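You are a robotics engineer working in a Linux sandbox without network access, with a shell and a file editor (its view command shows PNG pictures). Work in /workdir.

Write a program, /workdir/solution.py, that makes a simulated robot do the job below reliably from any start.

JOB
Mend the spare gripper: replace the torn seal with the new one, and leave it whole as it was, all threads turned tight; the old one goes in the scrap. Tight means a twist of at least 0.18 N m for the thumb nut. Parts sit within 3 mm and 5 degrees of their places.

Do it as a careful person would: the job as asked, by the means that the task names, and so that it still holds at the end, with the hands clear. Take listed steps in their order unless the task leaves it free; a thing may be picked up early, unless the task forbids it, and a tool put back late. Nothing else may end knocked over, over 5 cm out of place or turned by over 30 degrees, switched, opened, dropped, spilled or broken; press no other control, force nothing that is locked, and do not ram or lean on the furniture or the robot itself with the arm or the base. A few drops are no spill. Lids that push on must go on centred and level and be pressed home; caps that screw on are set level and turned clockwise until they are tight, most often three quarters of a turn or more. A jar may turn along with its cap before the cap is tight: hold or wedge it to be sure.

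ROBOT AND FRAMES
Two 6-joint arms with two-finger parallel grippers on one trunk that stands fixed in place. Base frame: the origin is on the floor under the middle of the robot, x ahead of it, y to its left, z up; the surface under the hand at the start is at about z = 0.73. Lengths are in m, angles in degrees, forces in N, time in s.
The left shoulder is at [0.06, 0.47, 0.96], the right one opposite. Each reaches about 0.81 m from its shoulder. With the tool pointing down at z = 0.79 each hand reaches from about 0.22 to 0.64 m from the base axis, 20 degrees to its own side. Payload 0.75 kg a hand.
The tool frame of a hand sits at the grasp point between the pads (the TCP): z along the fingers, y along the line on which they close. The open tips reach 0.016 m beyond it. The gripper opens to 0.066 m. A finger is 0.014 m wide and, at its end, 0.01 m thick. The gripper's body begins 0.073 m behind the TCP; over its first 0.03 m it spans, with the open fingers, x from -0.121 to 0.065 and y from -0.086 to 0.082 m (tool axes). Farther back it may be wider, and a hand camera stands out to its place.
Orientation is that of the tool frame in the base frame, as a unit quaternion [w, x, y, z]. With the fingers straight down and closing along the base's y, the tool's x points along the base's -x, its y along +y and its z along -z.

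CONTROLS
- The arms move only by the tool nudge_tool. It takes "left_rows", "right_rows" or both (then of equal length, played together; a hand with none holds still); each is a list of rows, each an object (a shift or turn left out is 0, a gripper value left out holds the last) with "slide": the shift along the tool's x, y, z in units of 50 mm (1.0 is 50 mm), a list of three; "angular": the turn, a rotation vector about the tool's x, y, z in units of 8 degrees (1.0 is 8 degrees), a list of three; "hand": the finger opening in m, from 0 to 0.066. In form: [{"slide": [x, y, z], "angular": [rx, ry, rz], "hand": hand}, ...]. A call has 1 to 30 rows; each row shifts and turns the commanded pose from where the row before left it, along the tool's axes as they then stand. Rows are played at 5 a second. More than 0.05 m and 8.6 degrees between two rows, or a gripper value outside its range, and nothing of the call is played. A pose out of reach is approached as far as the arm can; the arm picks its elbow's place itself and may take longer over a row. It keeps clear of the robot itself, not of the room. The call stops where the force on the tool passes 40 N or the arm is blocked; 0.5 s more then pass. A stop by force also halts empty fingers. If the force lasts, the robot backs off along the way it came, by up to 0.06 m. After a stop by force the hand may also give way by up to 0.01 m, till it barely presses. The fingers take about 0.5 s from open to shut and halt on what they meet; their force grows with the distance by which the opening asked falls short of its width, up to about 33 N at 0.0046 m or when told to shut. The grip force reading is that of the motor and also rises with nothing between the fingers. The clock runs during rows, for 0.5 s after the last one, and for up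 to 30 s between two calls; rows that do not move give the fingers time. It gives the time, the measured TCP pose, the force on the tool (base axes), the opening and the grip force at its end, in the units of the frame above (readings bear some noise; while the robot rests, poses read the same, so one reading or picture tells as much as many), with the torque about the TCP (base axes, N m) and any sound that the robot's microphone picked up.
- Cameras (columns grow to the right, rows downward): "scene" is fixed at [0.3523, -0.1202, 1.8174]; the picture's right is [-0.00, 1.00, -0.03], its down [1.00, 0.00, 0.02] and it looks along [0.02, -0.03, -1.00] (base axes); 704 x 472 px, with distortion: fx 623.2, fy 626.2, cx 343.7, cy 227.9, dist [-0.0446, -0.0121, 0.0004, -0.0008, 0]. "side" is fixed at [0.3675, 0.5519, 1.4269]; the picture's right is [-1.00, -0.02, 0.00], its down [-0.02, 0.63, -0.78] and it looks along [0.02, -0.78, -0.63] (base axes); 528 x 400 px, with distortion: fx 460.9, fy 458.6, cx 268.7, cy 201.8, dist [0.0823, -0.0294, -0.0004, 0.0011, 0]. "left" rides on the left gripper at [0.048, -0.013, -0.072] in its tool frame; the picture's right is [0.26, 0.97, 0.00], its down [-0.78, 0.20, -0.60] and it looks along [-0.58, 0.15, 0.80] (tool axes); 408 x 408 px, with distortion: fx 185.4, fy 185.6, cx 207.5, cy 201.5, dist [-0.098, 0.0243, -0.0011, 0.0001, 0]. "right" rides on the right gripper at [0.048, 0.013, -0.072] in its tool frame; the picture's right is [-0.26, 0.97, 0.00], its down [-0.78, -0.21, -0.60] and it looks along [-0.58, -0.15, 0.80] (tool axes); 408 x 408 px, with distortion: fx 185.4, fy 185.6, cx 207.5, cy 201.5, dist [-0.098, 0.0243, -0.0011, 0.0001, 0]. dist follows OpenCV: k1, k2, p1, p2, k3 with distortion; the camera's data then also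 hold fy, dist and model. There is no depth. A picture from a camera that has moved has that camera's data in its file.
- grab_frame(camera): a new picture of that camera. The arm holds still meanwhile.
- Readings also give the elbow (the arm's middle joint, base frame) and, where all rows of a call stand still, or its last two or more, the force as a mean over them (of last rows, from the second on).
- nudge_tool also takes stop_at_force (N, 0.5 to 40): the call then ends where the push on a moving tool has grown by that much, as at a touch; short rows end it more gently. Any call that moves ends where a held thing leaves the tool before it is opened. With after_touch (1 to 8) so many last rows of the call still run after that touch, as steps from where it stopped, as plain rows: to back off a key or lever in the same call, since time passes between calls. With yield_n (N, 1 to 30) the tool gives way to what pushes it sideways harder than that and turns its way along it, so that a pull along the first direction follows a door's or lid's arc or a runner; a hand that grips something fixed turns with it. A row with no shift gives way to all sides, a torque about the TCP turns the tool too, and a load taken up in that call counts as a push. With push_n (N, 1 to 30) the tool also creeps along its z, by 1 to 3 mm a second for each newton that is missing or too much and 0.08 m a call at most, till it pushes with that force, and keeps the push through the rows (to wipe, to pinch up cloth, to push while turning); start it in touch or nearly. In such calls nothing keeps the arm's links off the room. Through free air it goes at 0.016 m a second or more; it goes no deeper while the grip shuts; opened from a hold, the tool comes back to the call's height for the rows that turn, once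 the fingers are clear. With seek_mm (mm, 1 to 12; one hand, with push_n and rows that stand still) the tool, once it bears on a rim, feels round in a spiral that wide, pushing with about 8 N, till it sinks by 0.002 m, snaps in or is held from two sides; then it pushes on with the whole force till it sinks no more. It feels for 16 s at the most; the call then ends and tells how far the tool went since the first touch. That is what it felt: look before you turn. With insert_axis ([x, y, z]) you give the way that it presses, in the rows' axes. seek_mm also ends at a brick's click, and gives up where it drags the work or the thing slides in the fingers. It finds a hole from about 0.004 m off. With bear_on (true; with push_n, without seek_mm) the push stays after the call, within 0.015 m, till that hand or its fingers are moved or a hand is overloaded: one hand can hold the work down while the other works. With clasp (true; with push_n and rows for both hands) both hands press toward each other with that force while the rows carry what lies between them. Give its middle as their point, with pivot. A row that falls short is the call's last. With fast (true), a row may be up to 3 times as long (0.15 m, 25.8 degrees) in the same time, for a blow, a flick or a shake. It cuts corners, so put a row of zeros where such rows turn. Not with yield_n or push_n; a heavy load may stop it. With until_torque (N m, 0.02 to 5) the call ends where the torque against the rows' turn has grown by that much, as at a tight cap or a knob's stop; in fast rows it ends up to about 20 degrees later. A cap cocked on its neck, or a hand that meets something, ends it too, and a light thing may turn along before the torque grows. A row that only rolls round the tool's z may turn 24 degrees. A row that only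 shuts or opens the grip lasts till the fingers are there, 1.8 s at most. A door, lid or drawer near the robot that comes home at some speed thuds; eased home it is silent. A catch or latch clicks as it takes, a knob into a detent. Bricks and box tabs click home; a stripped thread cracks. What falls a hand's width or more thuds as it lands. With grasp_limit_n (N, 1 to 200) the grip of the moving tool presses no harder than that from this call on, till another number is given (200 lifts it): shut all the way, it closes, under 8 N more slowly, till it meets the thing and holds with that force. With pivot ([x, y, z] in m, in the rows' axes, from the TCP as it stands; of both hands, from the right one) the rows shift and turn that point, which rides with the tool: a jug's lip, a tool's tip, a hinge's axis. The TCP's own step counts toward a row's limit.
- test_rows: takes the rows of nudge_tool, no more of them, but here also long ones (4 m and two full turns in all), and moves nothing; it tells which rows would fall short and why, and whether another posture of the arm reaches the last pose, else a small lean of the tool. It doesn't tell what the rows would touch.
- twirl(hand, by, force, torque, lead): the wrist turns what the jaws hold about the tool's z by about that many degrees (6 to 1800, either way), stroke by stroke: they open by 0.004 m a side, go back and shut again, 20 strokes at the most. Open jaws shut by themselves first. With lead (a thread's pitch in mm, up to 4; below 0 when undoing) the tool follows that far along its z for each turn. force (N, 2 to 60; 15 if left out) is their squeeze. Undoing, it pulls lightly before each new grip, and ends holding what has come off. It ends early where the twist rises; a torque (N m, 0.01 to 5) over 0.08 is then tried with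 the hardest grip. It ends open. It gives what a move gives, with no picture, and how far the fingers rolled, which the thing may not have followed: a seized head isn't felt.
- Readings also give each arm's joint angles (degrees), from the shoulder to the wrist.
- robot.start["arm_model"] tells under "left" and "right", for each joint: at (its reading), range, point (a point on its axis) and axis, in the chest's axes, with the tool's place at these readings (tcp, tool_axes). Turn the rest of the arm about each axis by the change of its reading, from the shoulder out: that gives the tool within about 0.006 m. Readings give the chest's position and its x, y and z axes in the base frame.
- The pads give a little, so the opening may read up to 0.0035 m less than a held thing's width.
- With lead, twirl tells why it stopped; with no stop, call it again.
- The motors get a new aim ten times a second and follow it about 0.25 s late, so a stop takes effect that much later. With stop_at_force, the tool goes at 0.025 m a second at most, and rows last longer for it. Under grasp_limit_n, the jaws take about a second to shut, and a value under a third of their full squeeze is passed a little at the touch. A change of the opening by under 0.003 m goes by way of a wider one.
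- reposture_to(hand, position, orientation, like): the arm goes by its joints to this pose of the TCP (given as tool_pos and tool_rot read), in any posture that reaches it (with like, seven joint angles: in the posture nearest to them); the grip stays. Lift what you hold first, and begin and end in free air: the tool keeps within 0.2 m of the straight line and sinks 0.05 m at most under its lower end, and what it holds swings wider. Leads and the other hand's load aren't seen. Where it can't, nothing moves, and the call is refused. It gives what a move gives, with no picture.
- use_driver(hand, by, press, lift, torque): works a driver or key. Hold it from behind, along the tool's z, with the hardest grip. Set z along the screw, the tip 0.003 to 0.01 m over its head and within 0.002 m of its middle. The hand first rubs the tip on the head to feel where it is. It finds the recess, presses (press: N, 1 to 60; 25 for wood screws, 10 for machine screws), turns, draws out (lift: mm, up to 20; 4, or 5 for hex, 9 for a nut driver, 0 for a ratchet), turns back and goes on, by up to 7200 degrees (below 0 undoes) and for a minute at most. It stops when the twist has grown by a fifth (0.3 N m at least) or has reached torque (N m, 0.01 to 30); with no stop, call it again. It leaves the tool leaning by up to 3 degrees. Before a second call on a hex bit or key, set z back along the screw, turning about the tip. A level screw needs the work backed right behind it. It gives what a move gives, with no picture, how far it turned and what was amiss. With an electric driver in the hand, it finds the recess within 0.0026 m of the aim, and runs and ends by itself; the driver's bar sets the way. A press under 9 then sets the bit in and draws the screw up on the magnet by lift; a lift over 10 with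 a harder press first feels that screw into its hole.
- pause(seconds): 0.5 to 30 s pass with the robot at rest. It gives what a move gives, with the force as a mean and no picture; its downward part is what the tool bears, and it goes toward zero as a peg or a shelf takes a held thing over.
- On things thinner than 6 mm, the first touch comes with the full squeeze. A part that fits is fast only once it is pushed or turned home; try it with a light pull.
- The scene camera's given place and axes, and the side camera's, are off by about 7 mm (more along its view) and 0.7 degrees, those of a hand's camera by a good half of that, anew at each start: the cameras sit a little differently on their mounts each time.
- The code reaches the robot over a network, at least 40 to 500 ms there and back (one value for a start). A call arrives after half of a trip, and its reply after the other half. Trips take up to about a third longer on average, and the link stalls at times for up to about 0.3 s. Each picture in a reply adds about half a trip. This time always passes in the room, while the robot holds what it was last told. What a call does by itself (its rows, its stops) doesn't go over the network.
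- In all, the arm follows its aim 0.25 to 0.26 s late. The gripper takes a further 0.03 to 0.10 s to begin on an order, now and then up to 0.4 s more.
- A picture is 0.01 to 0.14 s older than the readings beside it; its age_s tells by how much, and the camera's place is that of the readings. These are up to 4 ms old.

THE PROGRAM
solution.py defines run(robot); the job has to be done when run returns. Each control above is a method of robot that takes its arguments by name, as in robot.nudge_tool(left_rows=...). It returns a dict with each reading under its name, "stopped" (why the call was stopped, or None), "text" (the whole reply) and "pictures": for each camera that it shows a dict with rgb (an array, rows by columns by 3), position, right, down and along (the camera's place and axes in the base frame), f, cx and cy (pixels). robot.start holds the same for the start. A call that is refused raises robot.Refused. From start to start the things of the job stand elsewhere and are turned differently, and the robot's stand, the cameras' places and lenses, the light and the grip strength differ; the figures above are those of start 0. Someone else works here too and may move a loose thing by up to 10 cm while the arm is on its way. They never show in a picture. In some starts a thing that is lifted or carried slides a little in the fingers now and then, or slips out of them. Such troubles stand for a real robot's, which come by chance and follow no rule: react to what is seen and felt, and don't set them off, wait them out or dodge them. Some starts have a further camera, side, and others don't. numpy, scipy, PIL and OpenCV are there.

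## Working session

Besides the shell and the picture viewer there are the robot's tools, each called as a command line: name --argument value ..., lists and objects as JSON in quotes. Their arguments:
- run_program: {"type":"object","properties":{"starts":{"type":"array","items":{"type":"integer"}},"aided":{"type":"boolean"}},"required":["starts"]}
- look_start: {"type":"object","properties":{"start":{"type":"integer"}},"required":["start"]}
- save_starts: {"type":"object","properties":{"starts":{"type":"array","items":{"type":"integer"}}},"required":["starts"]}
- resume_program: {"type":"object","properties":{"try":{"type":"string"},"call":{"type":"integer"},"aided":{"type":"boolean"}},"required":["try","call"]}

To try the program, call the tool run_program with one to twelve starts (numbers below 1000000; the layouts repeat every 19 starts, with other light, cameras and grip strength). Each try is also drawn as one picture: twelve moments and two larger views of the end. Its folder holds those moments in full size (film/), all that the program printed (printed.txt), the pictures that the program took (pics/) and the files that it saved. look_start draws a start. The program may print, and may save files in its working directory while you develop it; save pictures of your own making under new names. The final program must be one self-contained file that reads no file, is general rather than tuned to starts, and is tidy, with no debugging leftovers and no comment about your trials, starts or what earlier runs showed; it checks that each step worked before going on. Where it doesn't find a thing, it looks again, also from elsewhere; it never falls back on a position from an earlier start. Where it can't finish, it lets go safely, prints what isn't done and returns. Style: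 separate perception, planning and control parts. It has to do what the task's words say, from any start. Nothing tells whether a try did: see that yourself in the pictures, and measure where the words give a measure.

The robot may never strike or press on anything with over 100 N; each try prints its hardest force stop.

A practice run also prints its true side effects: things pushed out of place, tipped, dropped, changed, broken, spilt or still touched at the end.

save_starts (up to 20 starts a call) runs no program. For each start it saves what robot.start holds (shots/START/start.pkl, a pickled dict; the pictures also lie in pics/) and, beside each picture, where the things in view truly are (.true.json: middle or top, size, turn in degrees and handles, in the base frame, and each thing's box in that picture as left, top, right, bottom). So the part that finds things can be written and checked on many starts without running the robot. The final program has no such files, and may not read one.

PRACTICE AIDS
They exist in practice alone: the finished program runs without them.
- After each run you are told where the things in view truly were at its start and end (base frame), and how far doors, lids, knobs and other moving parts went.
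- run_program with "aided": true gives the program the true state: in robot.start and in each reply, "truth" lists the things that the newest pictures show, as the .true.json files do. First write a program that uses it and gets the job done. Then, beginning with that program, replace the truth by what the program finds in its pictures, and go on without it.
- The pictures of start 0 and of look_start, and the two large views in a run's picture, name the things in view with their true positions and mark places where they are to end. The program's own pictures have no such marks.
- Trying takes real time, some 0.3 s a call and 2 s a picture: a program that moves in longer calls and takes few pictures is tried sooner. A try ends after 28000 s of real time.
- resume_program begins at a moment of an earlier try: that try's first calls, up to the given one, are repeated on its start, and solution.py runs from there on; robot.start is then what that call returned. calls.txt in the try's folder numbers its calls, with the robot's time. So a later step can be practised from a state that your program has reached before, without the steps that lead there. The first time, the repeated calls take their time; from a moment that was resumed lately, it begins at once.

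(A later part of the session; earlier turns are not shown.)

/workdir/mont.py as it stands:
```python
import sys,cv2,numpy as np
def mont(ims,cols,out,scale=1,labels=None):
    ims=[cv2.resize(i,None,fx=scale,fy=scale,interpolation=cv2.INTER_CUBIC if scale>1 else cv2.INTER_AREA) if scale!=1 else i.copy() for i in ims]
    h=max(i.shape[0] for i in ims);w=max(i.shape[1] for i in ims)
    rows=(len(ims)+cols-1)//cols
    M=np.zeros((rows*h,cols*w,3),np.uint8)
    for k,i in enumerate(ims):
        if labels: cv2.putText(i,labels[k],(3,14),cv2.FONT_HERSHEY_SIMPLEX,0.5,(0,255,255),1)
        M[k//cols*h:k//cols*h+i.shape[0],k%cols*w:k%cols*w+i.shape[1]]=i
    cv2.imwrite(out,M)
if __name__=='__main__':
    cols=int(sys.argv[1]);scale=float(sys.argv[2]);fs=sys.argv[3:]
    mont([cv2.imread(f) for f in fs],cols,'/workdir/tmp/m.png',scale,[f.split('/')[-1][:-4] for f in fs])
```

```bash
cd /workdir && cat src/d_world.py src/d_zeyes.py
```

```text
# ----------------------------------------------------------------------------
# Perception: what lies where on the bench
# ----------------------------------------------------------------------------

CELL = TopView.CELL
MAP_LOW, MAP_HIGH = np.array([0.1, -0.8]), np.array([0.8, 0.8])
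MAP_SHAPE = tuple(np.ceil((MAP_HIGH - MAP_LOW) / CELL - 1e-6).astype(int))


def cells(points):
    """Rows and columns of the bench's map under the points."""
    index = np.round((points[..., :2] - MAP_LOW) / CELL).astype(int)
    return np.clip(index[..., 0], 0, MAP_SHAPE[0] - 1), np.clip(index[..., 1], 0, MAP_SHAPE[1] - 1)


def paint(image, pixels, value, margin):
    """Fills the hull of the pixels, grown by the margin."""
    hull = cv2.convexHull(np.round(np.clip(pixels, -3000, 3000)).astype(np.int32))
    cv2.fillConvexPoly(image, hull, value)
    cv2.polylines(image, [hull], True, value, max(1, round(2 * margin / CELL)))


class Thing:
    """A loose thing or a part of the spare gripper. Its pose is None while it is on its seat or not known."""

    def __init__(self, name, kind, seat=None, seated=False):
        self.name, self.kind, self.seat = name, kind, seat
        self.seated = self.fast = seated
        self.pose = self.last_seen = self.spot = None


class Bench:
    """The spare gripper, the loose things and the bare table between them."""

    def __init__(self, calibration):
        self.calibration = calibration
        ends = (1, -1)
        self.fingers = [Thing("finger", FINGER, upright((0, end * POST_Y, PLATE_TOP + MM), (end < 0) * np.pi), True)
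                        for end in ends]
        self.nuts = [Thing("thumb nut", NUT, shift(0, end * STUD_Y, PLATE_TOP), True) for end in ends]
        self.plate = Thing("cover plate", PLATE, shift(z=BODY_TOP + SEAL_THICK), True)
        self.torn = Thing("torn seal", TORN_SEAL, shift(z=BODY_TOP), True)
        self.seal = Thing("new seal", NEW_SEAL, shift(z=BODY_TOP))
        self.tray = Thing("scrap tray", TRAY)
        self.things = [*self.fingers, *self.nuts, self.plate, self.torn, self.seal, self.tray]
        self.block = None
        self.bare = np.zeros(MAP_SHAPE, bool)
        self.covered = np.zeros(MAP_SHAPE, bool)

    @property
    def stand(self):
        return self.calibration.stand()

    @property
    def level(self):
        return self.stand[2, 3]

    def seat_of(self, thing):
        """Where a part sits on the spare gripper; a nut that is not screwed down sits on the stud's tip."""
        return shift(z=NUT_TRAVEL * (thing.kind is NUT and not thing.fast)) @ thing.seat

    def where(self, thing):
        return self.stand @ self.seat_of(thing) if thing.seated else thing.pose

    def assembly(self, without=None):
        """The shape of the spare gripper as it is now."""
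        shape = Shape().include(STAND)
        for thing in self.things:
            if thing.seated and thing is not without:
                shape.include(thing.kind.shape, self.seat_of(thing))
        return shape.done()

    def solids(self, without=None):
        """The corners, in the base frame, of each convex piece of what is known to stand on the table."""
        placed = [(self.stand, STAND.corners), (self.block, BLOCK)]
        placed += [(self.where(thing), thing.kind.body) for thing in self.things if thing is not without]
        return [apply(T, corners) for T, body in placed if T is not None for corners in body]

    def add_view(self, top):
        """Notes where a picture shows the bare table, and where it shows something that is not known."""
        light, colour = top.lab[..., 0], np.hypot(top.lab[..., 1], top.lab[..., 2])
        steep = np.sqrt(np.sum(top.dx ** 2 + top.dy ** 2, 2))
        near = top.valid & (top.grain < 4.5 * MM)
        known = np.zeros(MAP_SHAPE, np.uint8)
        tray = self.tray.pose
        for corners in self.solids() + ([] if tray is None else [apply(tray, TRAY.hull)]):
            paint(known, top.project(apply(inv(top.camera), corners)), 1, 12 * MM)
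        robot = cv2.dilate(cv2.morphologyEx(np.uint8(light < 36), cv2.MORPH_OPEN, disc(3)), disc(5))
        plain = cv2.erode(np.uint8(near & (light > 40) & (colour < 9) & (steep < 1.6)), disc(2))
        _, labels, stats, _ = cv2.connectedComponentsWithStats(cv2.morphologyEx(plain, cv2.MORPH_OPEN, disc(7)))
        wide = stats[:, cv2.CC_STAT_AREA] * CELL ** 2 > 0.09 ** 2
        bare = cv2.dilate(np.uint8(wide[labels] & (labels > 0)), disc(2)) > 0
        self.bare |= bare
        self.covered |= cv2.erode(np.uint8(near), disc(3)).astype(bool) & ~bare & (known == 0) & (robot == 0)

    def strange_heights(self):
        """Heights for whatever else covers the table, taken to rise steeply from where the bare table ends."""
        strange = cv2.morphologyEx(np.uint8(self.covered & ~self.bare), cv2.MORPH_OPEN, disc(8))
        strange = cv2.morphologyEx(strange, cv2.MORPH_CLOSE, disc(25)) & ~self.bare
        depth = cv2.distanceTransform(cv2.dilate(strange, disc(3)), cv2.DIST_L2, 5) * CELL
        return np.minimum(2.2 * depth, 0.28)


# ----------------------------------------------------------------------------
# Perception: reading the hands' pictures
# ----------------------------------------------------------------------------

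class View:
    """A hand camera's picture, with the arm's angles and the jaws that stand in its way."""

    def __init__(self, arm, data):
        self.arm, self.picture = arm, Picture(data)
        self.q = arm.linkage.angles(self.picture.reported @ inv(arm.given_mount))
        self.jaws = jaws_shape(arm.width)

    @property
    def camera(self):
        return self.arm.calibration.true_tool(self.arm.side, self.q) @ self.arm.mount

    def top(self, level, low=MAP_LOW, high=MAP_HIGH):
        return TopView(self.picture, self.camera, level, low, high)

    def hand(self, with_load=True):
        """What of the hand and its load is in the way, for fit_shape."""
        tool, held = inv(self.arm.mount), self.arm.held
        return [(self.jaws, tool, 1.5 * MM)] + ([(held.thing.kind.shape, tool @ held.T, 2 * MM)] if held and with_load else [])


def refit(picture, shape, T, covariance, blockers, rounds=2):
    """Fits a shape in rounds of shrinking doubt."""
    fit = None
    for k in range(rounds):
        fit = fit_shape(picture, shape, T, covariance / 3 ** k, blockers)
        if fit is None:
            return None
        T = fit.T
    return fit


def about(point, covariance):
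    """A pose covariance whose turns are about a point."""
    return adjoint(shift(*point)) @ covariance @ adjoint(shift(*point)).T


def fit_mount(arm, views):
    """Where the hand's camera truly sits, from the outline of the jaws in its pictures."""
    given = arm.given_mount
    covariance = adjoint(given) @ spread(3.5, 0.3) @ adjoint(given).T
    twists = []
    for view in views:
        first = fit_shape(view.picture, view.jaws, inv(given), covariance)
        fit = polish(view.picture, view.jaws, first.T, inv(given), np.linalg.inv(covariance), ())
        if fit.match > 0.8:
            twists.append(gap(inv(given), fit.T))
    return inv(inv(given) @ step(np.median(twists, 0))) if twists else given


def tiles_round(centre, radius, level, half=40 * MM):
    steps = np.arange(-np.ceil(radius / half / 2 - 0.5), radius / half / 2 + 0.5) * 2 * half
    return [((centre[0] + x, centre[1] + y, level), half) for x in steps for y in steps
            if np.hypot(x, y) < radius + half and MAP_LOW[0] + 0.05 < centre[0] + x < MAP_HIGH[0]]


def coloured_tiles(top, tiles, colour, height, reach):
    """The tiles near which the picture has the colour, for something that high over them."""
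    pixels = np.argwhere(colour(top.lab) & top.valid)[::3, ::-1]
    kept = []
    for centre, half in tiles:
        middle = apply(inv(top.camera), np.add(centre, (0, 0, height)))
        size = (half + reach) * top.K[0, 0] / max(middle[2], 0.02)
        if np.sum(np.abs(pixels - top.project(middle)).max(1) < size) > 6:
            kept.append((centre, half))
    return kept


def distinct(poses, middle, count):
    """The first few poses that differ from each other."""
    kept = []
    for T in poses:
        if len(kept) < count and all(np.linalg.norm(apply(T, middle) - apply(other, middle)) > 12 * MM or
                                     np.abs(np.abs(np.diag(T.T @ other)[:3]) - 1).max() > 0.05 or
                                     T[:3, 2] @ other[:3, 2] < 0 for other in kept):
            kept.append(T)
    return kept


class Eyes:
    """Keeps the bench and the arms' calibration up to date from the hands' pictures."""

    GOOD = 0.6

    def __init__(self, bench):
        self.bench, self.calibration = bench, bench.calibration
        self.found_stand = False

    def sight_stand(self, view, without=None):
        """Takes the spare gripper as a landmark, if the picture shows it well."""
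        arm, shape = view.arm, self.bench.assembly(without)
        if not arm.sightings:
            fit = self.sweep_for_stand(view, shape)
        else:
            T, covariance = self.calibration.expect(arm.side, view.q, arm.mount)
            fit = refit(view.picture, shape, T, covariance, view.hand(), 1 + (arm.sightings < 4))
        if fit is None or fit.match < self.GOOD or fit.count < (70 if arm.sightings else 200):
            return False
        if not self.found_stand:
            T = view.camera @ fit.T
            self.calibration.place_stand(upright((*T[:2, 3], TABLE), yaw_of(T)))
            self.found_stand = True
        self.calibration.update(arm.side, view.q, arm.mount, fit)
        arm.sightings += 1
        return True

    def sweep_for_stand(self, view, shape):
        if self.found_stand:
            tiles = tiles_round(self.bench.stand[:2, 3], 0.08, TABLE)
            yaws = yaw_of(self.bench.stand) + np.arange(-12, 13, 6) * DEG
        else:
            tiles, yaws = tiles_round(view.camera[:2, 3], 0.36, TABLE), np.arange(-90, 90, 6) * DEG
        top = view.top(TABLE)
        tiles = coloured_tiles(top, tiles, is_brass if self.bench.nuts[0].seated else is_pale, PLATE_TOP, STUD_Y)
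        poses = sweep(top, shape, [turn(z=yaw) for yaw in yaws], tiles, 3 * MM)
        covariance = about((0, 0, PLATE_TOP), spread((7, 7, 12), 4))
        fits = [refit(view.picture, shape, inv(view.camera) @ T, covariance, view.hand())
                for T in distinct(poses, (0, 0, 0), 4)]
        return max(filter(None, fits), key=lambda fit: fit.score, default=None)

    def blockers(self, view, thing):
        back = inv(view.camera)
        others = [(other.kind.shape, back @ other.pose, -1 * MM) for other in self.bench.things
                  if other is not thing and other.pose is not None and other.kind is not TRAY]
        return [*view.hand(), (self.bench.assembly(thing), back @ self.bench.stand, -1 * MM), *others]

    def believable(self, view, kind, fit, blockers):
        """Whether enough of a thing's edges were found, and its colour lies between them."""
        if fit is None or fit.match < self.GOOD or fit.count < min(0.2 * len(kind.shape.point), 70):
            return False
        seen = apply(fit.T, kind.skin)
        seen = seen[view.picture.inside(view.picture.project(seen))]
        for shape, place, margin in blockers:
            seen = seen[~shape.hides(inv(place)[:3, 3], apply(inv(place), seen), margin)]
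        return len(seen) > 1 and kind.colour(view.picture.sample(view.picture.lab, view.picture.project(seen))).mean() > 0.5

    def best_of(self, view, thing, poses, covariance):
        """The thing's pose, fitted from whichever of the poses the picture bears out best, or None."""
        blockers, kind = self.blockers(view, thing), thing.kind
        fits = [refit(view.picture, kind.shape, inv(view.camera) @ T, about(kind.middle, covariance), blockers)
                for T in poses]
        twins = [self.bench.where(other) for other in self.bench.things if other.kind is kind and other is not thing]
        fits = [fit for fit in fits if self.believable(view, kind, fit, blockers) and not any(
            T is not None and np.linalg.norm(apply(view.camera @ fit.T, kind.middle) - apply(T, kind.middle)) < 18 * MM
            for T in twins)]
        if not fits:
            return None
        return tidied(kind, view.camera @ max(fits, key=lambda fit: fit.score).T)

    def locate(self, view, thing, doubt=4):
        """The pose of a thing that lies within a few millimetres of where it is thought to be, or None."""
        return self.best_of(view, thing, [self.bench.where(thing)], spread(doubt, (1.5, 1.5, doubt)))

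    def search(self, view, thing, centre, radius, leaning=False):
        """The pose of a thing that lies anywhere within the radius, on the table or on the spare gripper, or None."""
        bench, kind = self.bench, thing.kind
        reach = radius + 0.22
        top = view.top(bench.level, np.maximum(centre[:2] - reach, MAP_LOW - 0.1), centre[:2] + reach)
        tiles = tiles_round(centre, radius, bench.level + (7 * MM if kind is NEW_SEAL else 0))
        if thing.last_seen is not None and kind is not TRAY:
            heights = [POST_TOP] if kind.radius > 0.05 else [PLATE_TOP]
            tiles += [(apply(bench.stand, (0, y, z)), 36 * MM) for y in (-40 * MM, 40 * MM) for z in heights]
        tiles = coloured_tiles(top, tiles, kind.colour, 10 * MM, 10 * MM)
        poses = [] if thing.seat is None else [bench.stand @ bench.seat_of(thing)]
        for rest in kind.rests + (kind.leans if leaning else []):
            poses += distinct(sweep(top, kind.shape, kind.turned(rest), tiles, 3 * MM), kind.middle,
                              4 if rest is kind.rests[0] else 2)
        return self.best_of(view, thing, poses, spread((4, 4, 7), 8 if leaning else 4))

    def check_hold(self, view):
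        """Finds how the held thing sits between the jaws."""
        arm, hold = view.arm, view.arm.held
        kind = hold.thing.kind
        for covariance in (spread((1.5, 1.5, 3), 1.5), spread((4, 4, 6), 7)):
            fit = refit(view.picture, kind.shape, inv(arm.mount) @ hold.T, covariance, view.hand(False), 1)
            if fit and fit.match > self.GOOD:
                T = arm.mount @ fit.T
                straight = kind is NUT and T[:3, 2] @ hold.T[:3, 2] > np.cos(5 * DEG)
                hold.T = pose(T[:3, 3], hold.T[:3, :3]) if straight else T
                return True
        return False


def tidied(kind, T):
    """A nut's pose, turned about its own axis so that its x is level; other poses as they are."""
    if kind is not NUT:
        return T
    axis = T[:3, 2]
    if abs(axis[2]) > np.cos(8 * DEG):
        axis = np.array([0, 0, np.sign(axis[2])])
    across = unit(np.cross((0, 0, 1), axis)) if abs(axis[2]) < 1 else np.array([1.0, 0, 0])
    R = np.c_[across, np.cross(axis, across), axis]
    return pose(apply(T, NUT.middle) - R @ NUT.middle, R)
```

```bash
cd /workdir && cat src/e_kinematics.py src/f_planning.py
```

```text
# ----------------------------------------------------------------------------
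# Planning: the arms' geometry
# ----------------------------------------------------------------------------

def about_y(angle):
    c, s = np.cos(angle), np.sin(angle)
    return np.array([[c, 0, s], [0, 1, 0], [-s, 0, c]])


def about_z(angle):
    c, s = np.cos(angle), np.sin(angle)
    return np.array([[c, -s, 0], [s, c, 0], [0, 0, 1]])


class Linkage:
    """An arm's six angles: waist, shoulder (from upright), elbow, forearm roll, wrist bend and wrist roll."""

    def __init__(self, model, chest):
        points, tcp = apply(chest, model["point"]), apply(chest, model["tcp"])
        self.shoulder = points[1]
        self.upper, self.fore, self.hand = np.linalg.norm(np.diff([*points[[1, 3, 5]], tcp], axis=0), axis=1)
        axes = Rotation.from_matrix(chest[:3, :3] @ np.array(model["tool_axes"]).T).as_matrix()
        joints = [0, 1, 3, 4, 5, 6]
        zero = self.angles(pose(tcp, axes)) - np.array(model["at"])[joints] * DEG
        self.limits = np.array(model["range"])[joints] * DEG + (zero * [0, 1, 1, 0, 1, 0])[:, None]

    def chain(self, q):
        """The tool's pose, and a point on and the direction of each joint's axis."""
        waist = about_z(q[0])
        upper, fore = waist @ about_y(q[1]), waist @ about_y(q[1] + q[2])
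        rolled = fore @ about_z(q[3])
        tool = rolled @ about_y(q[4]) @ about_z(q[5])
        elbow = self.shoulder + self.upper * upper[:, 2]
        wrist = elbow + self.fore * fore[:, 2]
        points = np.array([self.shoulder, self.shoulder, elbow, wrist, wrist, wrist])
        axes = np.array([waist[:, 2], waist[:, 1], waist[:, 1], fore[:, 2], rolled[:, 1], tool[:, 2]])
        return pose(wrist + self.hand * tool[:, 2], tool), points, axes

    def tool(self, q):
        return self.chain(q)[0]

    def jacobian(self, q, point=None):
        T, points, axes = self.chain(q)
        return np.r_[np.cross(axes, (T[:3, 3] if point is None else point) - points).T, axes.T]

    def angles(self, T):
        """The elbow-up angles for a pose of the tool; the arm is stretched out if that lies too far."""
        x, y, z = T[:3, 3] - self.hand * T[:3, 2] - self.shoulder
        waist, out = np.arctan2(y, x), np.hypot(x, y)
        cosine = (out * out + z * z - self.upper ** 2 - self.fore ** 2) / (2 * self.upper * self.fore)
        elbow = np.arccos(np.clip(cosine, -1, 1))
        shoulder = np.arctan2(out, z) - np.arctan2(self.fore * np.sin(elbow), self.upper + self.fore * np.cos(elbow))
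        R = (about_z(waist) @ about_y(shoulder + elbow)).T @ T[:3, :3]
        return np.array([waist, shoulder, elbow, np.arctan2(R[1, 2], R[0, 2]),
                         np.arccos(np.clip(R[2, 2], -1, 1)), np.arctan2(R[2, 1], -R[2, 0])])

    def room(self, q):
        """The least angle by which a posture keeps from a joint's stop, a stretched elbow or a straight wrist."""
        stops = np.minimum(q - self.limits[:, 0], self.limits[:, 1] - q).min()
        return min(stops, q[2] - 14 * DEG, q[4] - 14 * DEG, 80 * DEG - abs(q[3]))


def lean_and_yaw(T):
    """Splits a tool's turn into a yaw about the upright and a lean from pointing straight down."""
    axis = np.cross((0, 0, -1), T[:3, 2])
    lean = unit(axis) * np.arctan2(np.linalg.norm(axis), -T[2, 2])
    return lean, yaw_of(turn(*-lean) @ T @ inv(FLIP))


def trace(start, end, angles_for, pace):
    """Poses a row apart on the straight line to the end, rolling the way that the wrist allows."""
    (lean0, yaw0), (lean1, yaw1) = lean_and_yaw(start), lean_and_yaw(end)
    joints = angles_for(end) - angles_for(start)
    spin = joints[0] - joints[5] + wrap(yaw1 - yaw0 - joints[0] + joints[5])
    line = end[:3, 3] - start[:3, 3]
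    count = max(np.linalg.norm(line) / pace, np.hypot(spin, 1.5 * np.linalg.norm(lean1 - lean0)) / (7.8 * DEG))
    return [pose(start[:3, 3] + part * line, rot(lean0 + part * (lean1 - lean0)) @ about_z(yaw0 + part * spin)) @ FLIP
            for part in np.linspace(0, 1, int(np.ceil(count + 1e-9)) + 1)[1:]]


def eased(path):
    """The path smoothed so that it starts and ends gently."""
    padded = np.r_[path[:1], path, path[-1:], path[-1:]]
    return (padded[:-2] + padded[1:-1] + padded[2:]) / 3


# ----------------------------------------------------------------------------
# Planning: grasps, places and routes that keep clear of everything
# ----------------------------------------------------------------------------

PLATFORM = box(0.2, 0.8, 0, 0.885, (-0.007, 0))
WRIST = np.concatenate([
    lattice(mm(*range(-45, 41, 12)), mm(*range(-88, 89, 11)), mm(-69)),
    lattice(mm(*range(-125, -45, 11)), mm(*range(-30, 31, 12)), mm(-69)),
    lattice(mm(46, 58, 70), mm(*range(-30, 31, 12)), mm(-62)),
    lattice(mm(-125, 70), mm(-30, -10, 10, 30), mm(-85, -105, -125)),
    lattice(mm(-45, -15, 15, 40), mm(-88, 88), mm(-85, -105)),
    lattice(mm(-45, 0, 45), mm(-45, 0, 45), mm(-140, -170, -200, -230))])


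def hand_points(opening):
    """Points all over the hand, in the tool's frame."""
    jaws = []
    for z in np.arange(16, -70, -7):
        low, high, thick = (np.interp(-z, [-16, 15, 33, 60], values)
                            for values in ([-7, -13, -19, -28], [8, 14.5, 18, 22], [10, 15, 24, 36]))
        across = opening / 2 + np.linspace(0, thick, 3) * MM
        jaws.append(lattice(np.linspace(low, high, 3) * MM, np.r_[across, -across], [z * MM]))
    return np.concatenate([*jaws, WRIST])


def thing_points(kind):
    """Points all over the box round a thing, in its own frame."""
    low, high = kind.hull.min(0), kind.hull.max(0)
    return lattice(*(np.linspace(a, b, 2 + int((b - a) / (11 * MM))) for a, b in zip(low, high)))


class Terrain:
    """How high everything on the bench reaches over each cell of the map, with a margin all round."""

    def __init__(self, bench, without=None, margin=4 * MM):
        self.level = bench.level
        self.height = bench.strange_heights()
        known = np.zeros(MAP_SHAPE, np.float32)
        if bench.tray.pose is not None:
            paint(known, np.stack(cells(apply(bench.tray.pose, TRAY.hull))[::-1], 1), TRAY_FLOOR, 0)
        for corners in sorted([PLATFORM, *bench.solids(without)], key=lambda corners: corners[:, 2].max()):
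            paint(known, np.stack(cells(corners)[::-1], 1), corners[:, 2].max() - self.level + 0.75 * margin, margin)
        self.height = np.maximum(self.height, known)
        self.empty = cv2.distanceTransform(np.uint8(bench.bare & (self.height == 0)), cv2.DIST_L2, 5) * CELL

    def clearance(self, T, points):
        points = apply(T, points)
        return (points[:, 2] - self.level - self.height[cells(points)]).min()


class Grasp:
    """A pose of the tool in a thing's frame. It may be taken `spare` less deep; `ready` ones suit the seat."""

    def __init__(self, centre, closing, lean, depth, spare, width, cost, ready):
        approach = rot(np.array(closing) * lean * DEG) @ (0, 0, -1)
        self.T = pose(centre + (depth - TIP_REACH) * approach, np.c_[np.cross(closing, approach), closing, approach])
        self.spare, self.width, self.cost, self.ready = spare, width, cost, ready
        self.opening = min(OPEN, width + 20 * MM)


def slab_grasps(kind):
    width, thick = np.ptp(kind.hull, axis=0)[[0, 2]]
    return [Grasp(mm(0, along, 0), (side, 0, 0), lean, depth, depth + thick - 5 * MM, width,
                  0.004 * abs(along) + 0.005 * abs(lean) - 8 * depth, abs(along) <= 20 and abs(lean) <= 20)
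            for along in (0, 10, -10, 20, -20, 35, -35, 50, -50, 64, -64) for lean in range(-50, 51, 10)
            for depth in mm(3.5, 3.5 if kind is PLATE else 9) for side in (1, -1)]


def nut_grasps():
    return [Grasp(mm(0, 0, 10), (1, 0, 0), lean, 9.5 * MM, 7 * MM, 24.5 * MM, 0.1 * (lean != 0), lean == 0)
            for lean in (0, 20, -20, 35, -35, 42, -42, 50, -50, 130, -130, 138, -138, 145, -145)]


def finger_grasps():
    grasps = []
    for side in (1, -1):
        for lean in (0, 20, -20, 35, -35, 42, -42, 50, -50):
            cost = 0.1 * (lean != 0) + 0.25 * (side > 0) * (lean == 0)
            grasps.append(Grasp(mm(0, -3, 42), (side, 0, 0), lean, 8 * MM, 7 * MM, 19.5 * MM, cost, lean == 0))
            for closing, width in (((side, 0, 0), 25.5 * MM), ((0, side, 0), 24 * MM)):
                grasps.append(Grasp(mm(0, 0, 18), closing, lean, 5 * MM, 6 * MM, width, 0.4, False))
    return grasps


GRASPS = {kind: sorted(grasps, key=lambda grasp: grasp.cost) for kind, grasps in [
    (NUT, nut_grasps()), (FINGER, finger_grasps()),
    *((kind, slab_grasps(kind)) for kind in (PLATE, NEW_SEAL, TORN_SEAL))]}


class Hold:
    """How a hand holds a thing, or is going to: T is the thing's pose in the tool's frame."""

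    def __init__(self, thing, grasp, T):
        self.thing, self.grasp, self.T = thing, grasp, T


class Plan:
    """Which arm takes the thing with the tool where, and at which pose the thing is let go."""

    def __init__(self, arm, hold, tool, goal, cost):
        self.arm, self.hold, self.tool, self.goal, self.cost = arm, hold, tool, goal, cost


def backed(T, distance):
    return T @ shift(z=-distance)


def hover_height(hold):
    """How far back from a grasp the finger tips are clear of the thing."""
    return min(TIP_REACH - apply(hold.T, hold.thing.kind.hull)[:, 2].min() + 30 * MM, 70 * MM)


def strain(arm, T):
    """A cost for how near a pose comes to the arm's limits; infinite beyond them."""
    room = arm.linkage.room(arm.linkage.angles(T) - arm.calibration.offsets(arm.side))
    return np.inf if room < 3 * DEG else 0.12 * max(0.0, 1 - room / (20 * DEG))


def roll_of(arm, T):
    return arm.linkage.angles(T)[5]


def feasible_grasps(arm, thing, place, terrain, ready_only=False):
    """The grasps that this arm can make on a thing at this place, as (cost, tool pose, hold), cheapest first."""
    clouds = {}
    for grasp in GRASPS[thing.kind]:
        for alike in thing.kind.alike if thing.kind is NUT else [np.eye(4)]:
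            T = place @ alike @ grasp.T
            if T[2, 2] > -np.cos(56 * DEG) or abs(T[2, 1]) > np.sin(40 * DEG) or (ready_only and not grasp.ready):
                continue
            cost = grasp.cost + max(strain(arm, T), strain(arm, backed(T, 45 * MM)))
            if cost == np.inf:
                continue
            points = clouds.setdefault(grasp.opening, hand_points(grasp.opening))
            short = max(0.0, 0.5 * MM - terrain.clearance(T, points)) / -T[2, 2]
            T = backed(T, short)
            if short <= grasp.spare and all(terrain.clearance(backed(T, back), points) > 0 for back in mm(0, 20, 40)):
                yield cost + 8 * short, T, Hold(thing, grasp, inv(T) @ place @ alike)


def best_goal(arm, hold, start, goals, terrain, bound=np.inf):
    """The cheapest of the goals (cost, pose, test) at which the hand can let the thing go, and its cost."""
    best, back = None, inv(hold.T)
    points = hand_points(min(OPEN, hold.grasp.width + 10 * MM))
    for cost, goal, test in goals:
        if cost >= bound:
            break
        T = goal @ back
        if T[2, 2] > -np.cos(56 * DEG):
            continue
        cost += max(strain(arm, T), strain(arm, backed(T, 45 * MM))) + 0.04 * abs(roll_of(arm, T) - roll_of(arm, start))
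        if cost < bound:
            short = max(0.0, -terrain.clearance(T, points))
            T = shift(z=short) @ T
            if short < 4.5 * MM and terrain.clearance(backed(T, 30 * MM), points) > 0 and (test is None or test(goal)):
                best, bound = shift(z=short) @ goal, cost
    return best, bound


def plan_transfer(arm, thing, place, goals, terrain, ready_only=False):
    """The cheapest pair of a grasp and a goal, or None."""
    plan = None
    for cost, T, hold in feasible_grasps(arm, thing, place, terrain, ready_only):
        bound = plan.cost if plan else np.inf
        if not goals or hold.grasp.cost + goals[0][0] >= bound:
            break
        cost += 0.02 * abs(roll_of(arm, T) - arm.q[5])
        goal, rest = best_goal(arm, hold, T, goals, terrain, bound - cost)
        if goal is not None:
            plan = Plan(arm, hold, T, goal, cost + rest)
    return plan


def seat_goals(bench, thing):
    return [(0.0, bench.stand @ bench.seat_of(thing) @ alike, None) for alike in thing.kind.alike]


def tray_goals(bench):
    """Poses for a seal in the tray: flat in its middle if the hand has room there."""
    goals = [(0.01 * abs(x) + 0.003 * abs(y) + 0.02 * abs(tilt),
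              bench.tray.pose @ shift(x * MM, y * MM, TRAY_FLOOR) @ TORN_SEAL.resting((0, tilt)) @ alike, None)
             for x in (0, 5, -5) for y in (0, 14, -14) for tilt in (0, 8, -8, 16, -16, 24, -24)
             for alike in TORN_SEAL.alike]
    return sorted(goals, key=lambda goal: goal[0])


def distance_to_lane(points, start, end):
    lane = end - start
    part = np.clip(np.sum((points - start) * lane, -1) / (np.sum(lane * lane, -1) + 1e-9), 0, 1)
    return np.linalg.norm(points - start - part[..., None] * lane, axis=-1)


def table_goals(bench, thing, worker, terrain, rest, near):
    """Poses on the bare table from which the worker can take the thing again, out of the way of other things."""
    kind, home = thing.kind, bench.stand[:2, 3]
    spots = lattice(np.arange(MAP_LOW[0], MAP_HIGH[0], 0.015), np.arange(MAP_LOW[1], MAP_HIGH[1], 0.015), [0])[:, :2]
    room = terrain.empty[cells(spots)]
    usable = (room > 30 * MM) & (np.linalg.norm(spots - worker.linkage.shoulder[:2], axis=1) < 0.6)
    spots, room = spots[usable], room[usable]
    cost = 0.5 * (np.linalg.norm(spots - home, axis=1) + np.linalg.norm(spots - near[:2], axis=1))
    cost += 3 * np.maximum(60 * MM - room, 0) + 3 * np.maximum(0.17 - np.linalg.norm(spots - home, axis=1), 0)
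    for other in bench.things:
        place = other.spot if other.seated else other.pose
        if other is thing or place is None:
            continue
        wide, there = max(kind.radius, other.kind.radius), place[:2, 3]
        away = np.minimum(distance_to_lane(spots, home, there), distance_to_lane(there, home, spots))
        cost += (4 if FINGER in (kind, other.kind) else 2) * np.maximum(min(wide, 0.08) + 45 * MM - away, 0)
        cost += 10 * np.maximum(kind.radius + min(other.kind.radius, 0.08) + 20 * MM -
                                np.linalg.norm(spots - there, axis=1), 0) * other.seated
    footprint = thing_points(kind)

    def roomy(goal):
        return terrain.empty[cells(apply(goal, footprint))].min() > 12 * MM and (
            rest[2, 2] < 0.9 or any(grasp[0] < 0.2 for grasp in islice(
                feasible_grasps(worker, thing, goal, terrain, ready_only=True), 4)))

    turns = [turn(z=yaw * DEG) @ rest for yaw in range(0, 360, 15 if kind.radius > 0.05 else 30)]
    return [(cost[k], shift(*spots[k], bench.level) @ T, roomy) for k in np.argsort(cost)[:160] for T in turns]


def route(arm, goal, terrain, points, margin=18 * MM):
    """Poses that lead to the goal as low as they can, drawn taut over whatever is in the way."""
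    track = [arm.tool, *trace(arm.tool, goal, arm.angles_for, 12 * MM)]
    ceiling = max(track[0][2, 3], goal[2, 3], terrain.level + 0.3)
    heights = [min(T[2, 3] + max(0.0, margin - terrain.clearance(T, points)), ceiling) for T in track]
    poses, here = [], 0
    while True:
        poses.append(shift(z=heights[here] - track[here][2, 3]) @ track[here])
        if here == len(track) - 1:
            return poses
        slopes = (np.array(heights[here + 1:]) - heights[here]) / np.arange(1, len(track) - here)
        here += 1 + np.flatnonzero(slopes > slopes.max() - 0.1 * MM)[-1]


def viewpoints(arm, target, height, terrain):
    """Poses from which the hand's camera has a point in sight, each from another side."""
    outward = target[:2] - arm.linkage.shoulder[:2]
    points, poses = hand_points(OPEN), []
    for yaw in np.array([0, 90, -90]) * DEG + np.clip(np.arctan2(outward[1], outward[0]), -20 * DEG, 20 * DEG):
        for back in np.arange(0, 0.26, 0.03):
            T = upright((*(target[:2] - back * unit(outward)), terrain.level + height), yaw) @ FLIP
            T = shift(z=np.clip(30 * MM - terrain.clearance(T, points), 0, 0.33 - height)) @ T
            if strain(arm, T) < 0.06 and terrain.clearance(T, points) > 20 * MM and (not poses or back < 0.1):
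                poses.append(T)
                break
    return poses
```

```bash
cd /workdir && cat src/g_arm.py devlog.py dev.py
```

```text
# ----------------------------------------------------------------------------
# Control: one arm
# ----------------------------------------------------------------------------

class Trouble(Exception):
    """A step did not work."""


class Slipped(Trouble):
    """The held thing has left the jaws."""


def reading_pose(reply, side):
    w, x, y, z = reply[side + "_tool_rot"]
    return pose(reply[side + "_tool_pos"], Rotation.from_quat([x, y, z, w]).as_matrix())


class Friction:
    """Learns how far each joint's command must lie from its reading: by its sag, and by its play either way."""

    DRIFT = np.array([0.03, 0.2, 0.12, 0.04, 0.05, 0.04]) * DEG

    def __init__(self):
        self.state = np.array([[0, -0.45, 0, 0, 0, 0], [0.17, 0.8, 0.36, 0.18, 0.22, 0.2]]).T * DEG
        self.least, self.most = self.state[:, 1] * 0.5, self.state[:, 1] * 1.8
        self.covariance = np.array([np.diag([0.6 * play, 0.25 * play]) ** 2 for play in self.state[:, 1]])

    def lead(self, way):
        return self.state[:, 0] + way * self.state[:, 1]

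    def learn(self, way, short, travel):
        """Takes in how far each joint fell short of its aim after a move in free air."""
        self.covariance[:, 0, 0] += self.DRIFT ** 2 * (0.15 + min(travel / (15 * DEG), 2))
        for k in np.flatnonzero(np.abs(way) == 1):
            slope, P = np.array([1, way[k]]), self.covariance[k]
            gain = P @ slope / (slope @ P @ slope + (0.05 * DEG) ** 2)
            self.state[k] += gain * np.clip(short[k], -self.state[k, 1], self.state[k, 1])
            self.covariance[k] = P - np.outer(gain, slope @ P)
        self.state[:, 1] = np.clip(self.state[:, 1], self.least, self.most)
        self.state[:, 0] = np.clip(self.state[:, 0], -1.2 * self.most, 1.2 * self.most)


class Arm:
    """Moves one hand to true poses in spite of its joints' offsets, sag and friction."""

    def __init__(self, robot, side, linkage, calibration):
        self.robot, self.side, self.linkage, self.calibration = robot, side, linkage, calibration
        self.reply = robot.start
        self.command = reading_pose(self.reply, side)
        self.given_mount = inv(self.command) @ Picture(robot.start["pictures"][side]).reported
        self.mount = self.given_mount
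        self.friction = Friction()
        self.held = None
        self.heard = ""
        self.sightings = 0

    @property
    def q(self):
        return self.linkage.angles(reading_pose(self.reply, self.side))

    @property
    def tool(self):
        return self.calibration.true_tool(self.side, self.q)

    @property
    def width(self):
        return self.reply[self.side + "_gripper_width"]

    @property
    def force(self):
        return np.array(self.reply[self.side + "_wrist_force"])

    @property
    def twist(self):
        """The torque that resists a clockwise roll."""
        return -self.command[:3, 2] @ self.reply[self.side + "_moment"]

    def angles_for(self, T):
        return self.calibration.angles_for(self.side, T)

    def look(self):
        return View(self, self.robot.grab_frame(camera=self.side)["pictures"][self.side])

    def send(self, rows, **options):
        """Plays rows of (twist, opening); returns why the arm stopped early, if it did."""
        for first in range(0, len(rows), 30):
            batch, command = [], self.command
            for move, opening in rows[first:first + 30]:
                batch.append({"slide": (move[:3] / 0.05).tolist(), "angular": (move[3:] / (8 * DEG)).tolist()})
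                if opening is not None:
                    batch[-1]["hand"] = float(opening)
                command = command @ step(move)
            self.reply = self.robot.nudge_tool(**{self.side + "_rows": batch}, **options)
            stopped = self.reply["stopped"]
            self.command = reading_pose(self.reply, self.side) if stopped else command
            self.heard += " " + str(self.reply.get("heard") or "")
            if self.held and (self.width < 6 * MM or "left the tool" in (stopped or "")):
                raise Slipped(f"the {self.held.thing.name} slipped out of the jaws")
            if stopped:
                return stopped
        return None

    def rows_to(self, aims, opening=None):
        """The rows that command these angles one after another."""
        rows, here = [], self.command
        for q in aims:
            target = self.linkage.tool(q)
            whole = gap(here, target)
            parts = int(np.ceil(max(np.linalg.norm(whole[:3]) / 0.048, np.linalg.norm(whole[3:]) / (8.4 * DEG), 1e-6)))
            for remaining in range(parts, 0, -1):
                move = gap(here, target) / remaining
                rows.append((move, None if rows else opening))
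                here = here @ step(move)
        return rows

    def follow(self, path, opening=None, free=True, **options):
        """Runs along a list of angles, leading each joint by its friction, and relaxes at the end."""
        start = here = self.q
        way, aims = np.zeros(6), []
        for q in path:
            way, here = np.clip(way + (q - here) / (0.05 * DEG), -1, 1), q
            aims.append(q + self.friction.lead(way))
        stopped = self.send(self.rows_to([*aims, aims[-1], aims[-1], here + self.friction.lead(0)], opening), **options)
        if free and not stopped:
            self.friction.learn(way, here - self.q, np.abs(here - start)[:3].max())
        return stopped

    def glide(self, *legs, **options):
        """Moves the tool along straight legs, each a pose and a pace per row, with eased corners and ends."""
        track = [self.tool]
        for T, pace in legs:
            track += trace(track[-1], T, self.angles_for, pace)
        return self.follow(eased(np.array([self.q, *map(self.angles_for, track[1:])])), **options)

    def relax(self, opening=None):
        """Takes the push off the hand where it stands, and then sets the jaws."""
        rows = self.rows_to([self.q + self.friction.lead(0)])
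        self.send(rows if opening is None else [*rows, (np.zeros(6), opening), (np.zeros(6), None)])

    def grip(self, opening):
        self.send([(np.zeros(6), opening), (np.zeros(6), None)])
        return self.width

    def roll(self, angle, rate=22 * DEG, **options):
        count = int(np.ceil(abs(angle) / rate))
        return self.send([(np.r_[np.zeros(5), angle / count], None)] * count, **options)

    def lever(self, point):
        """How a point of the tool moves, and the tool turns, with each joint."""
        return self.linkage.jacobian(self.q, apply(reading_pose(self.reply, self.side), point))

    def settle(self, T, point=(0, 0, 0), across=1.0 * MM, height=1.5 * MM, spin=1.0 * DEG, tries=4):
        """Brings a point of the tool to where it is with the tool at T, by the shoulder and the wrist if they can."""
        for left in range(tries, -1, -1):
            now = self.tool
            miss = np.r_[apply(T, point) - apply(now, point), rotvec(T[:3, :3] @ now[:3, :3].T)]
            sideways, askew = np.linalg.norm(miss[:2]), np.linalg.norm(miss[3:5]) > 1.6 * DEG
            if sideways < across and abs(miss[2]) < height and abs(miss[5]) < spin and not askew:
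                return True
            if not left:
                return False
            change = self.angles_for(T) - self.q
            if not askew and sideways < 3 * MM and abs(miss[2]) < 6 * MM:
                used = [True, True, abs(miss[2]) > 0.8 * height, abs(miss[5]) > 0.6 * spin]
                joints, axes = np.array([3, 4, 1, 5])[used], np.array([0, 1, 2, 5])[used]
                change = np.zeros(6)
                change[joints] = np.linalg.lstsq(self.lever(point)[np.ix_(axes, joints)], miss[axes], rcond=None)[0]
            if self.follow([self.q + change]):
                return False

    def lifted(self, T, height):
        """The pose from which the shoulder alone lowers the tool by that height to T."""
        q = self.angles_for(T)
        q[1] += height / self.linkage.jacobian(q)[2, 1]
        return self.calibration.true_tool(self.side, q)

    def sink(self, depth):
        """Lowers the tool by the shoulder alone, so that the other joints' friction cannot bend its way."""
        change = np.eye(6)[1] * -depth / self.lever(np.zeros(3))[2, 1]
        return self.follow([self.q + part * change for part in (0.25, 0.5, 0.75, 1)], free=False)


import pickle as _pickle, os as _os
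np.set_printoptions(precision=2,suppress=True,linewidth=190)
def fmt(t): return '[%s | %s]'%(' '.join('%6.1f'%(x/MM) for x in t[:3]),' '.join('%5.1f'%(x/DEG) for x in t[3:]))
class Logged:
    def __init__(s, robot):
        s._r = robot; s.start = robot.start; s.Refused = robot.Refused; s.log = [("start", {}, s._strip(robot.start))]; s.calls=0; s.truth=robot.start.get('truth',[])
    @staticmethod
    def _strip(r):
        r = dict(r)
        r["pictures"] = {c: {k: v for k, v in p.items() if k != "rgb"} for c, p in (r.get("pictures") or {}).items()}
        return r
    def __getattr__(s, name):
        def call(**kw):
            r = getattr(s._r, name)(**kw); s.calls+=1
            s.log.append((name, kw, s._strip(r)))
            if name=='grab_frame': s.truth=r.get('truth',[])
            return r
        return call
    def note(s, kind, **kw):
        s.log.append((kind, kw, {}))
    def save(s):
        _pickle.dump(s.log, open("log.pkl", "wb"))
    def checkpoint(s,name,obj):
        G=globals()
        class P(_pickle.Pickler):
            def persistent_id(p,o):
                if o is s: return ('robot',)
                if isinstance(o,type) and G.get(o.__name__) is o and o.__module__==Logged.__module__: return ('cls',o.__name__)
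        with open('ck_%s.pkl'%name,'wb') as f: P(f).dump((s.calls,obj))
        print('CHECKPOINT',name,'call',s.calls)
    def restore(s,path):
        G=globals()
        class U(_pickle.Unpickler):
            def persistent_load(u,i): return s if i[0]=='robot' else G[i[1]]
        s.calls,obj=U(open(path,'rb')).load()
        return obj
import glob,pickle,json,sys,os
for _f in sorted(glob.glob('/workdir/src/[a-y]_*.py')):
    exec(compile(open(_f).read(),_f,'exec'))
from mont import mont
np.set_printoptions(precision=2,suppress=True,linewidth=170)
def load_pic(path):
    d=json.load(open(path+'.json')); d['rgb']=cv2.imread(path+'.png')[:,:,::-1]
    return Picture(d)
def overlay(pic,items,scale=4,box=None,pad=15,size=None,gamma=1.0):
    outs=[Outline(pic,s,T,b) for s,T,b in items]
    px=np.concatenate([o.pixel for o in outs])
    if box is None:
        if len(px)==0: box=(0,0,pic.width,pic.height)
        else:
            lo=np.maximum(px.min(0)-pad,0).astype(int);hi=np.minimum(px.max(0)+pad,[pic.width,pic.height]).astype(int)
            box=(lo[0],lo[1],hi[0],hi[1])
    if size: scale=size/max(box[2]-box[0],box[3]-box[1])
    im=cv2.resize(pic.rgb[box[1]:box[3],box[0]:box[2],::-1],None,fx=scale,fy=scale,interpolation=cv2.INTER_CUBIC)
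    im=(255*(im/255.)**gamma).astype(np.uint8)
    cols=[(0,255,0),(255,0,255),(255,255,0),(0,128,255)]
    for k,o in enumerate(outs):
        for p in o.pixel:
            q=((p-box[:2]+.5)*scale-.5)*16
            cv2.circle(im,(int(q[0]),int(q[1])),16,cols[k%4],-1,cv2.LINE_AA,4)
    return im
def fmt(t): return '[%s | %s]'%(' '.join('%6.1f'%(x/MM) for x in t[:3]),' '.join('%5.1f'%(x/DEG) for x in t[3:]))
def qpose(p,q): return pose(p,Rotation.from_quat([q[1],q[2],q[3],q[0]]).as_matrix())
def bundle(build,par,free,groups,rounds=4,sig=0.7,prior_sd=2.0,verbose=True):
    """build(par,key)->Shape; groups: dict(T,prior,cov,views=[(pic,key,blockers)])"""
    p0=dict(par)
    for it in range(rounds):
        n=len(free);H=np.eye(n)/prior_sd**2;g=np.array([(p0[k]-par[k])/prior_sd**2 for k in free]);back=[];ss=0;sw=0
        cache={}
        for G in groups:
            A=np.zeros((6+n,6+n));b=np.zeros(6+n)
            for pic,key,bl in G['views']:
                if key not in cache:
                    s=build(par,key);ds=[]
                    for k in free:
                        e=1e-4
                        s2=build({**par,k:par[k]+e},key)
                        if len(s2.point)!=len(s.point): e=-e;s2=build({**par,k:par[k]+e},key)
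                        ds.append((s2.point-s.point)/e)
                    cache[key]=(s,np.array(ds))
                s,ds=cache[key]
                o=Outline(pic,s,G['T'],bl)
                if len(o.index)<5: continue
                ev=EdgeEvidence(pic,o,4)
                w,aim=ev.equations(np.zeros(len(o.index)),sig)
                J=np.c_[o.jacobian,np.einsum('knj,nj->nk',ds[:,o.index],o.jacobian[:,:3])]
                ss+=w@aim**2;sw+=w.sum()
                w=w/0.5**2
                A+=J.T@(J*w[:,None]);b+=J.T@(w*aim)
            P=np.linalg.inv(G['cov']);A[:6,:6]+=P;b[:6]+=P@gap(G['T'],G['prior'])
            Ai=np.linalg.inv(A[:6,:6])
            H+=A[6:,6:]-A[6:,:6]@Ai@A[:6,6:];g+=b[6:]-A[6:,:6]@Ai@b[:6]
            back.append((Ai,A[:6,6:],b[:6]))
        d=np.linalg.solve(H,g);sd=np.sqrt(np.diag(np.linalg.inv(H)))
        for k,x in zip(free,d): par[k]+=x
        for G,(Ai,B,b) in zip(groups,back): G['T']=G['T']@step(Ai@(b-B@d))
    if verbose: print('rms %.3f n %.0f'%(np.sqrt(ss/sw),sw),' '.join('%s=%.2f(%.2f)'%(k,par[k],s) for k,s in zip(free,sd)))
    return par
def load_run(d):
    log=pickle.load(open(d+'/log.pkl','rb'))
    files=sorted(f[:-4] for f in glob.glob(d+'/pics/*.png') if not os.path.basename(f).startswith('000_'))
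    k=0
    for name,kw,r in log:
        for c in (r.get('pictures') or {}):
            if name=='start': r['pictures'][c]['file']=d+'/pics/000_'+c
            else:
                assert files[k].endswith(c),(files[k],c); r['pictures'][c]['file']=files[k];k+=1
    return log
```

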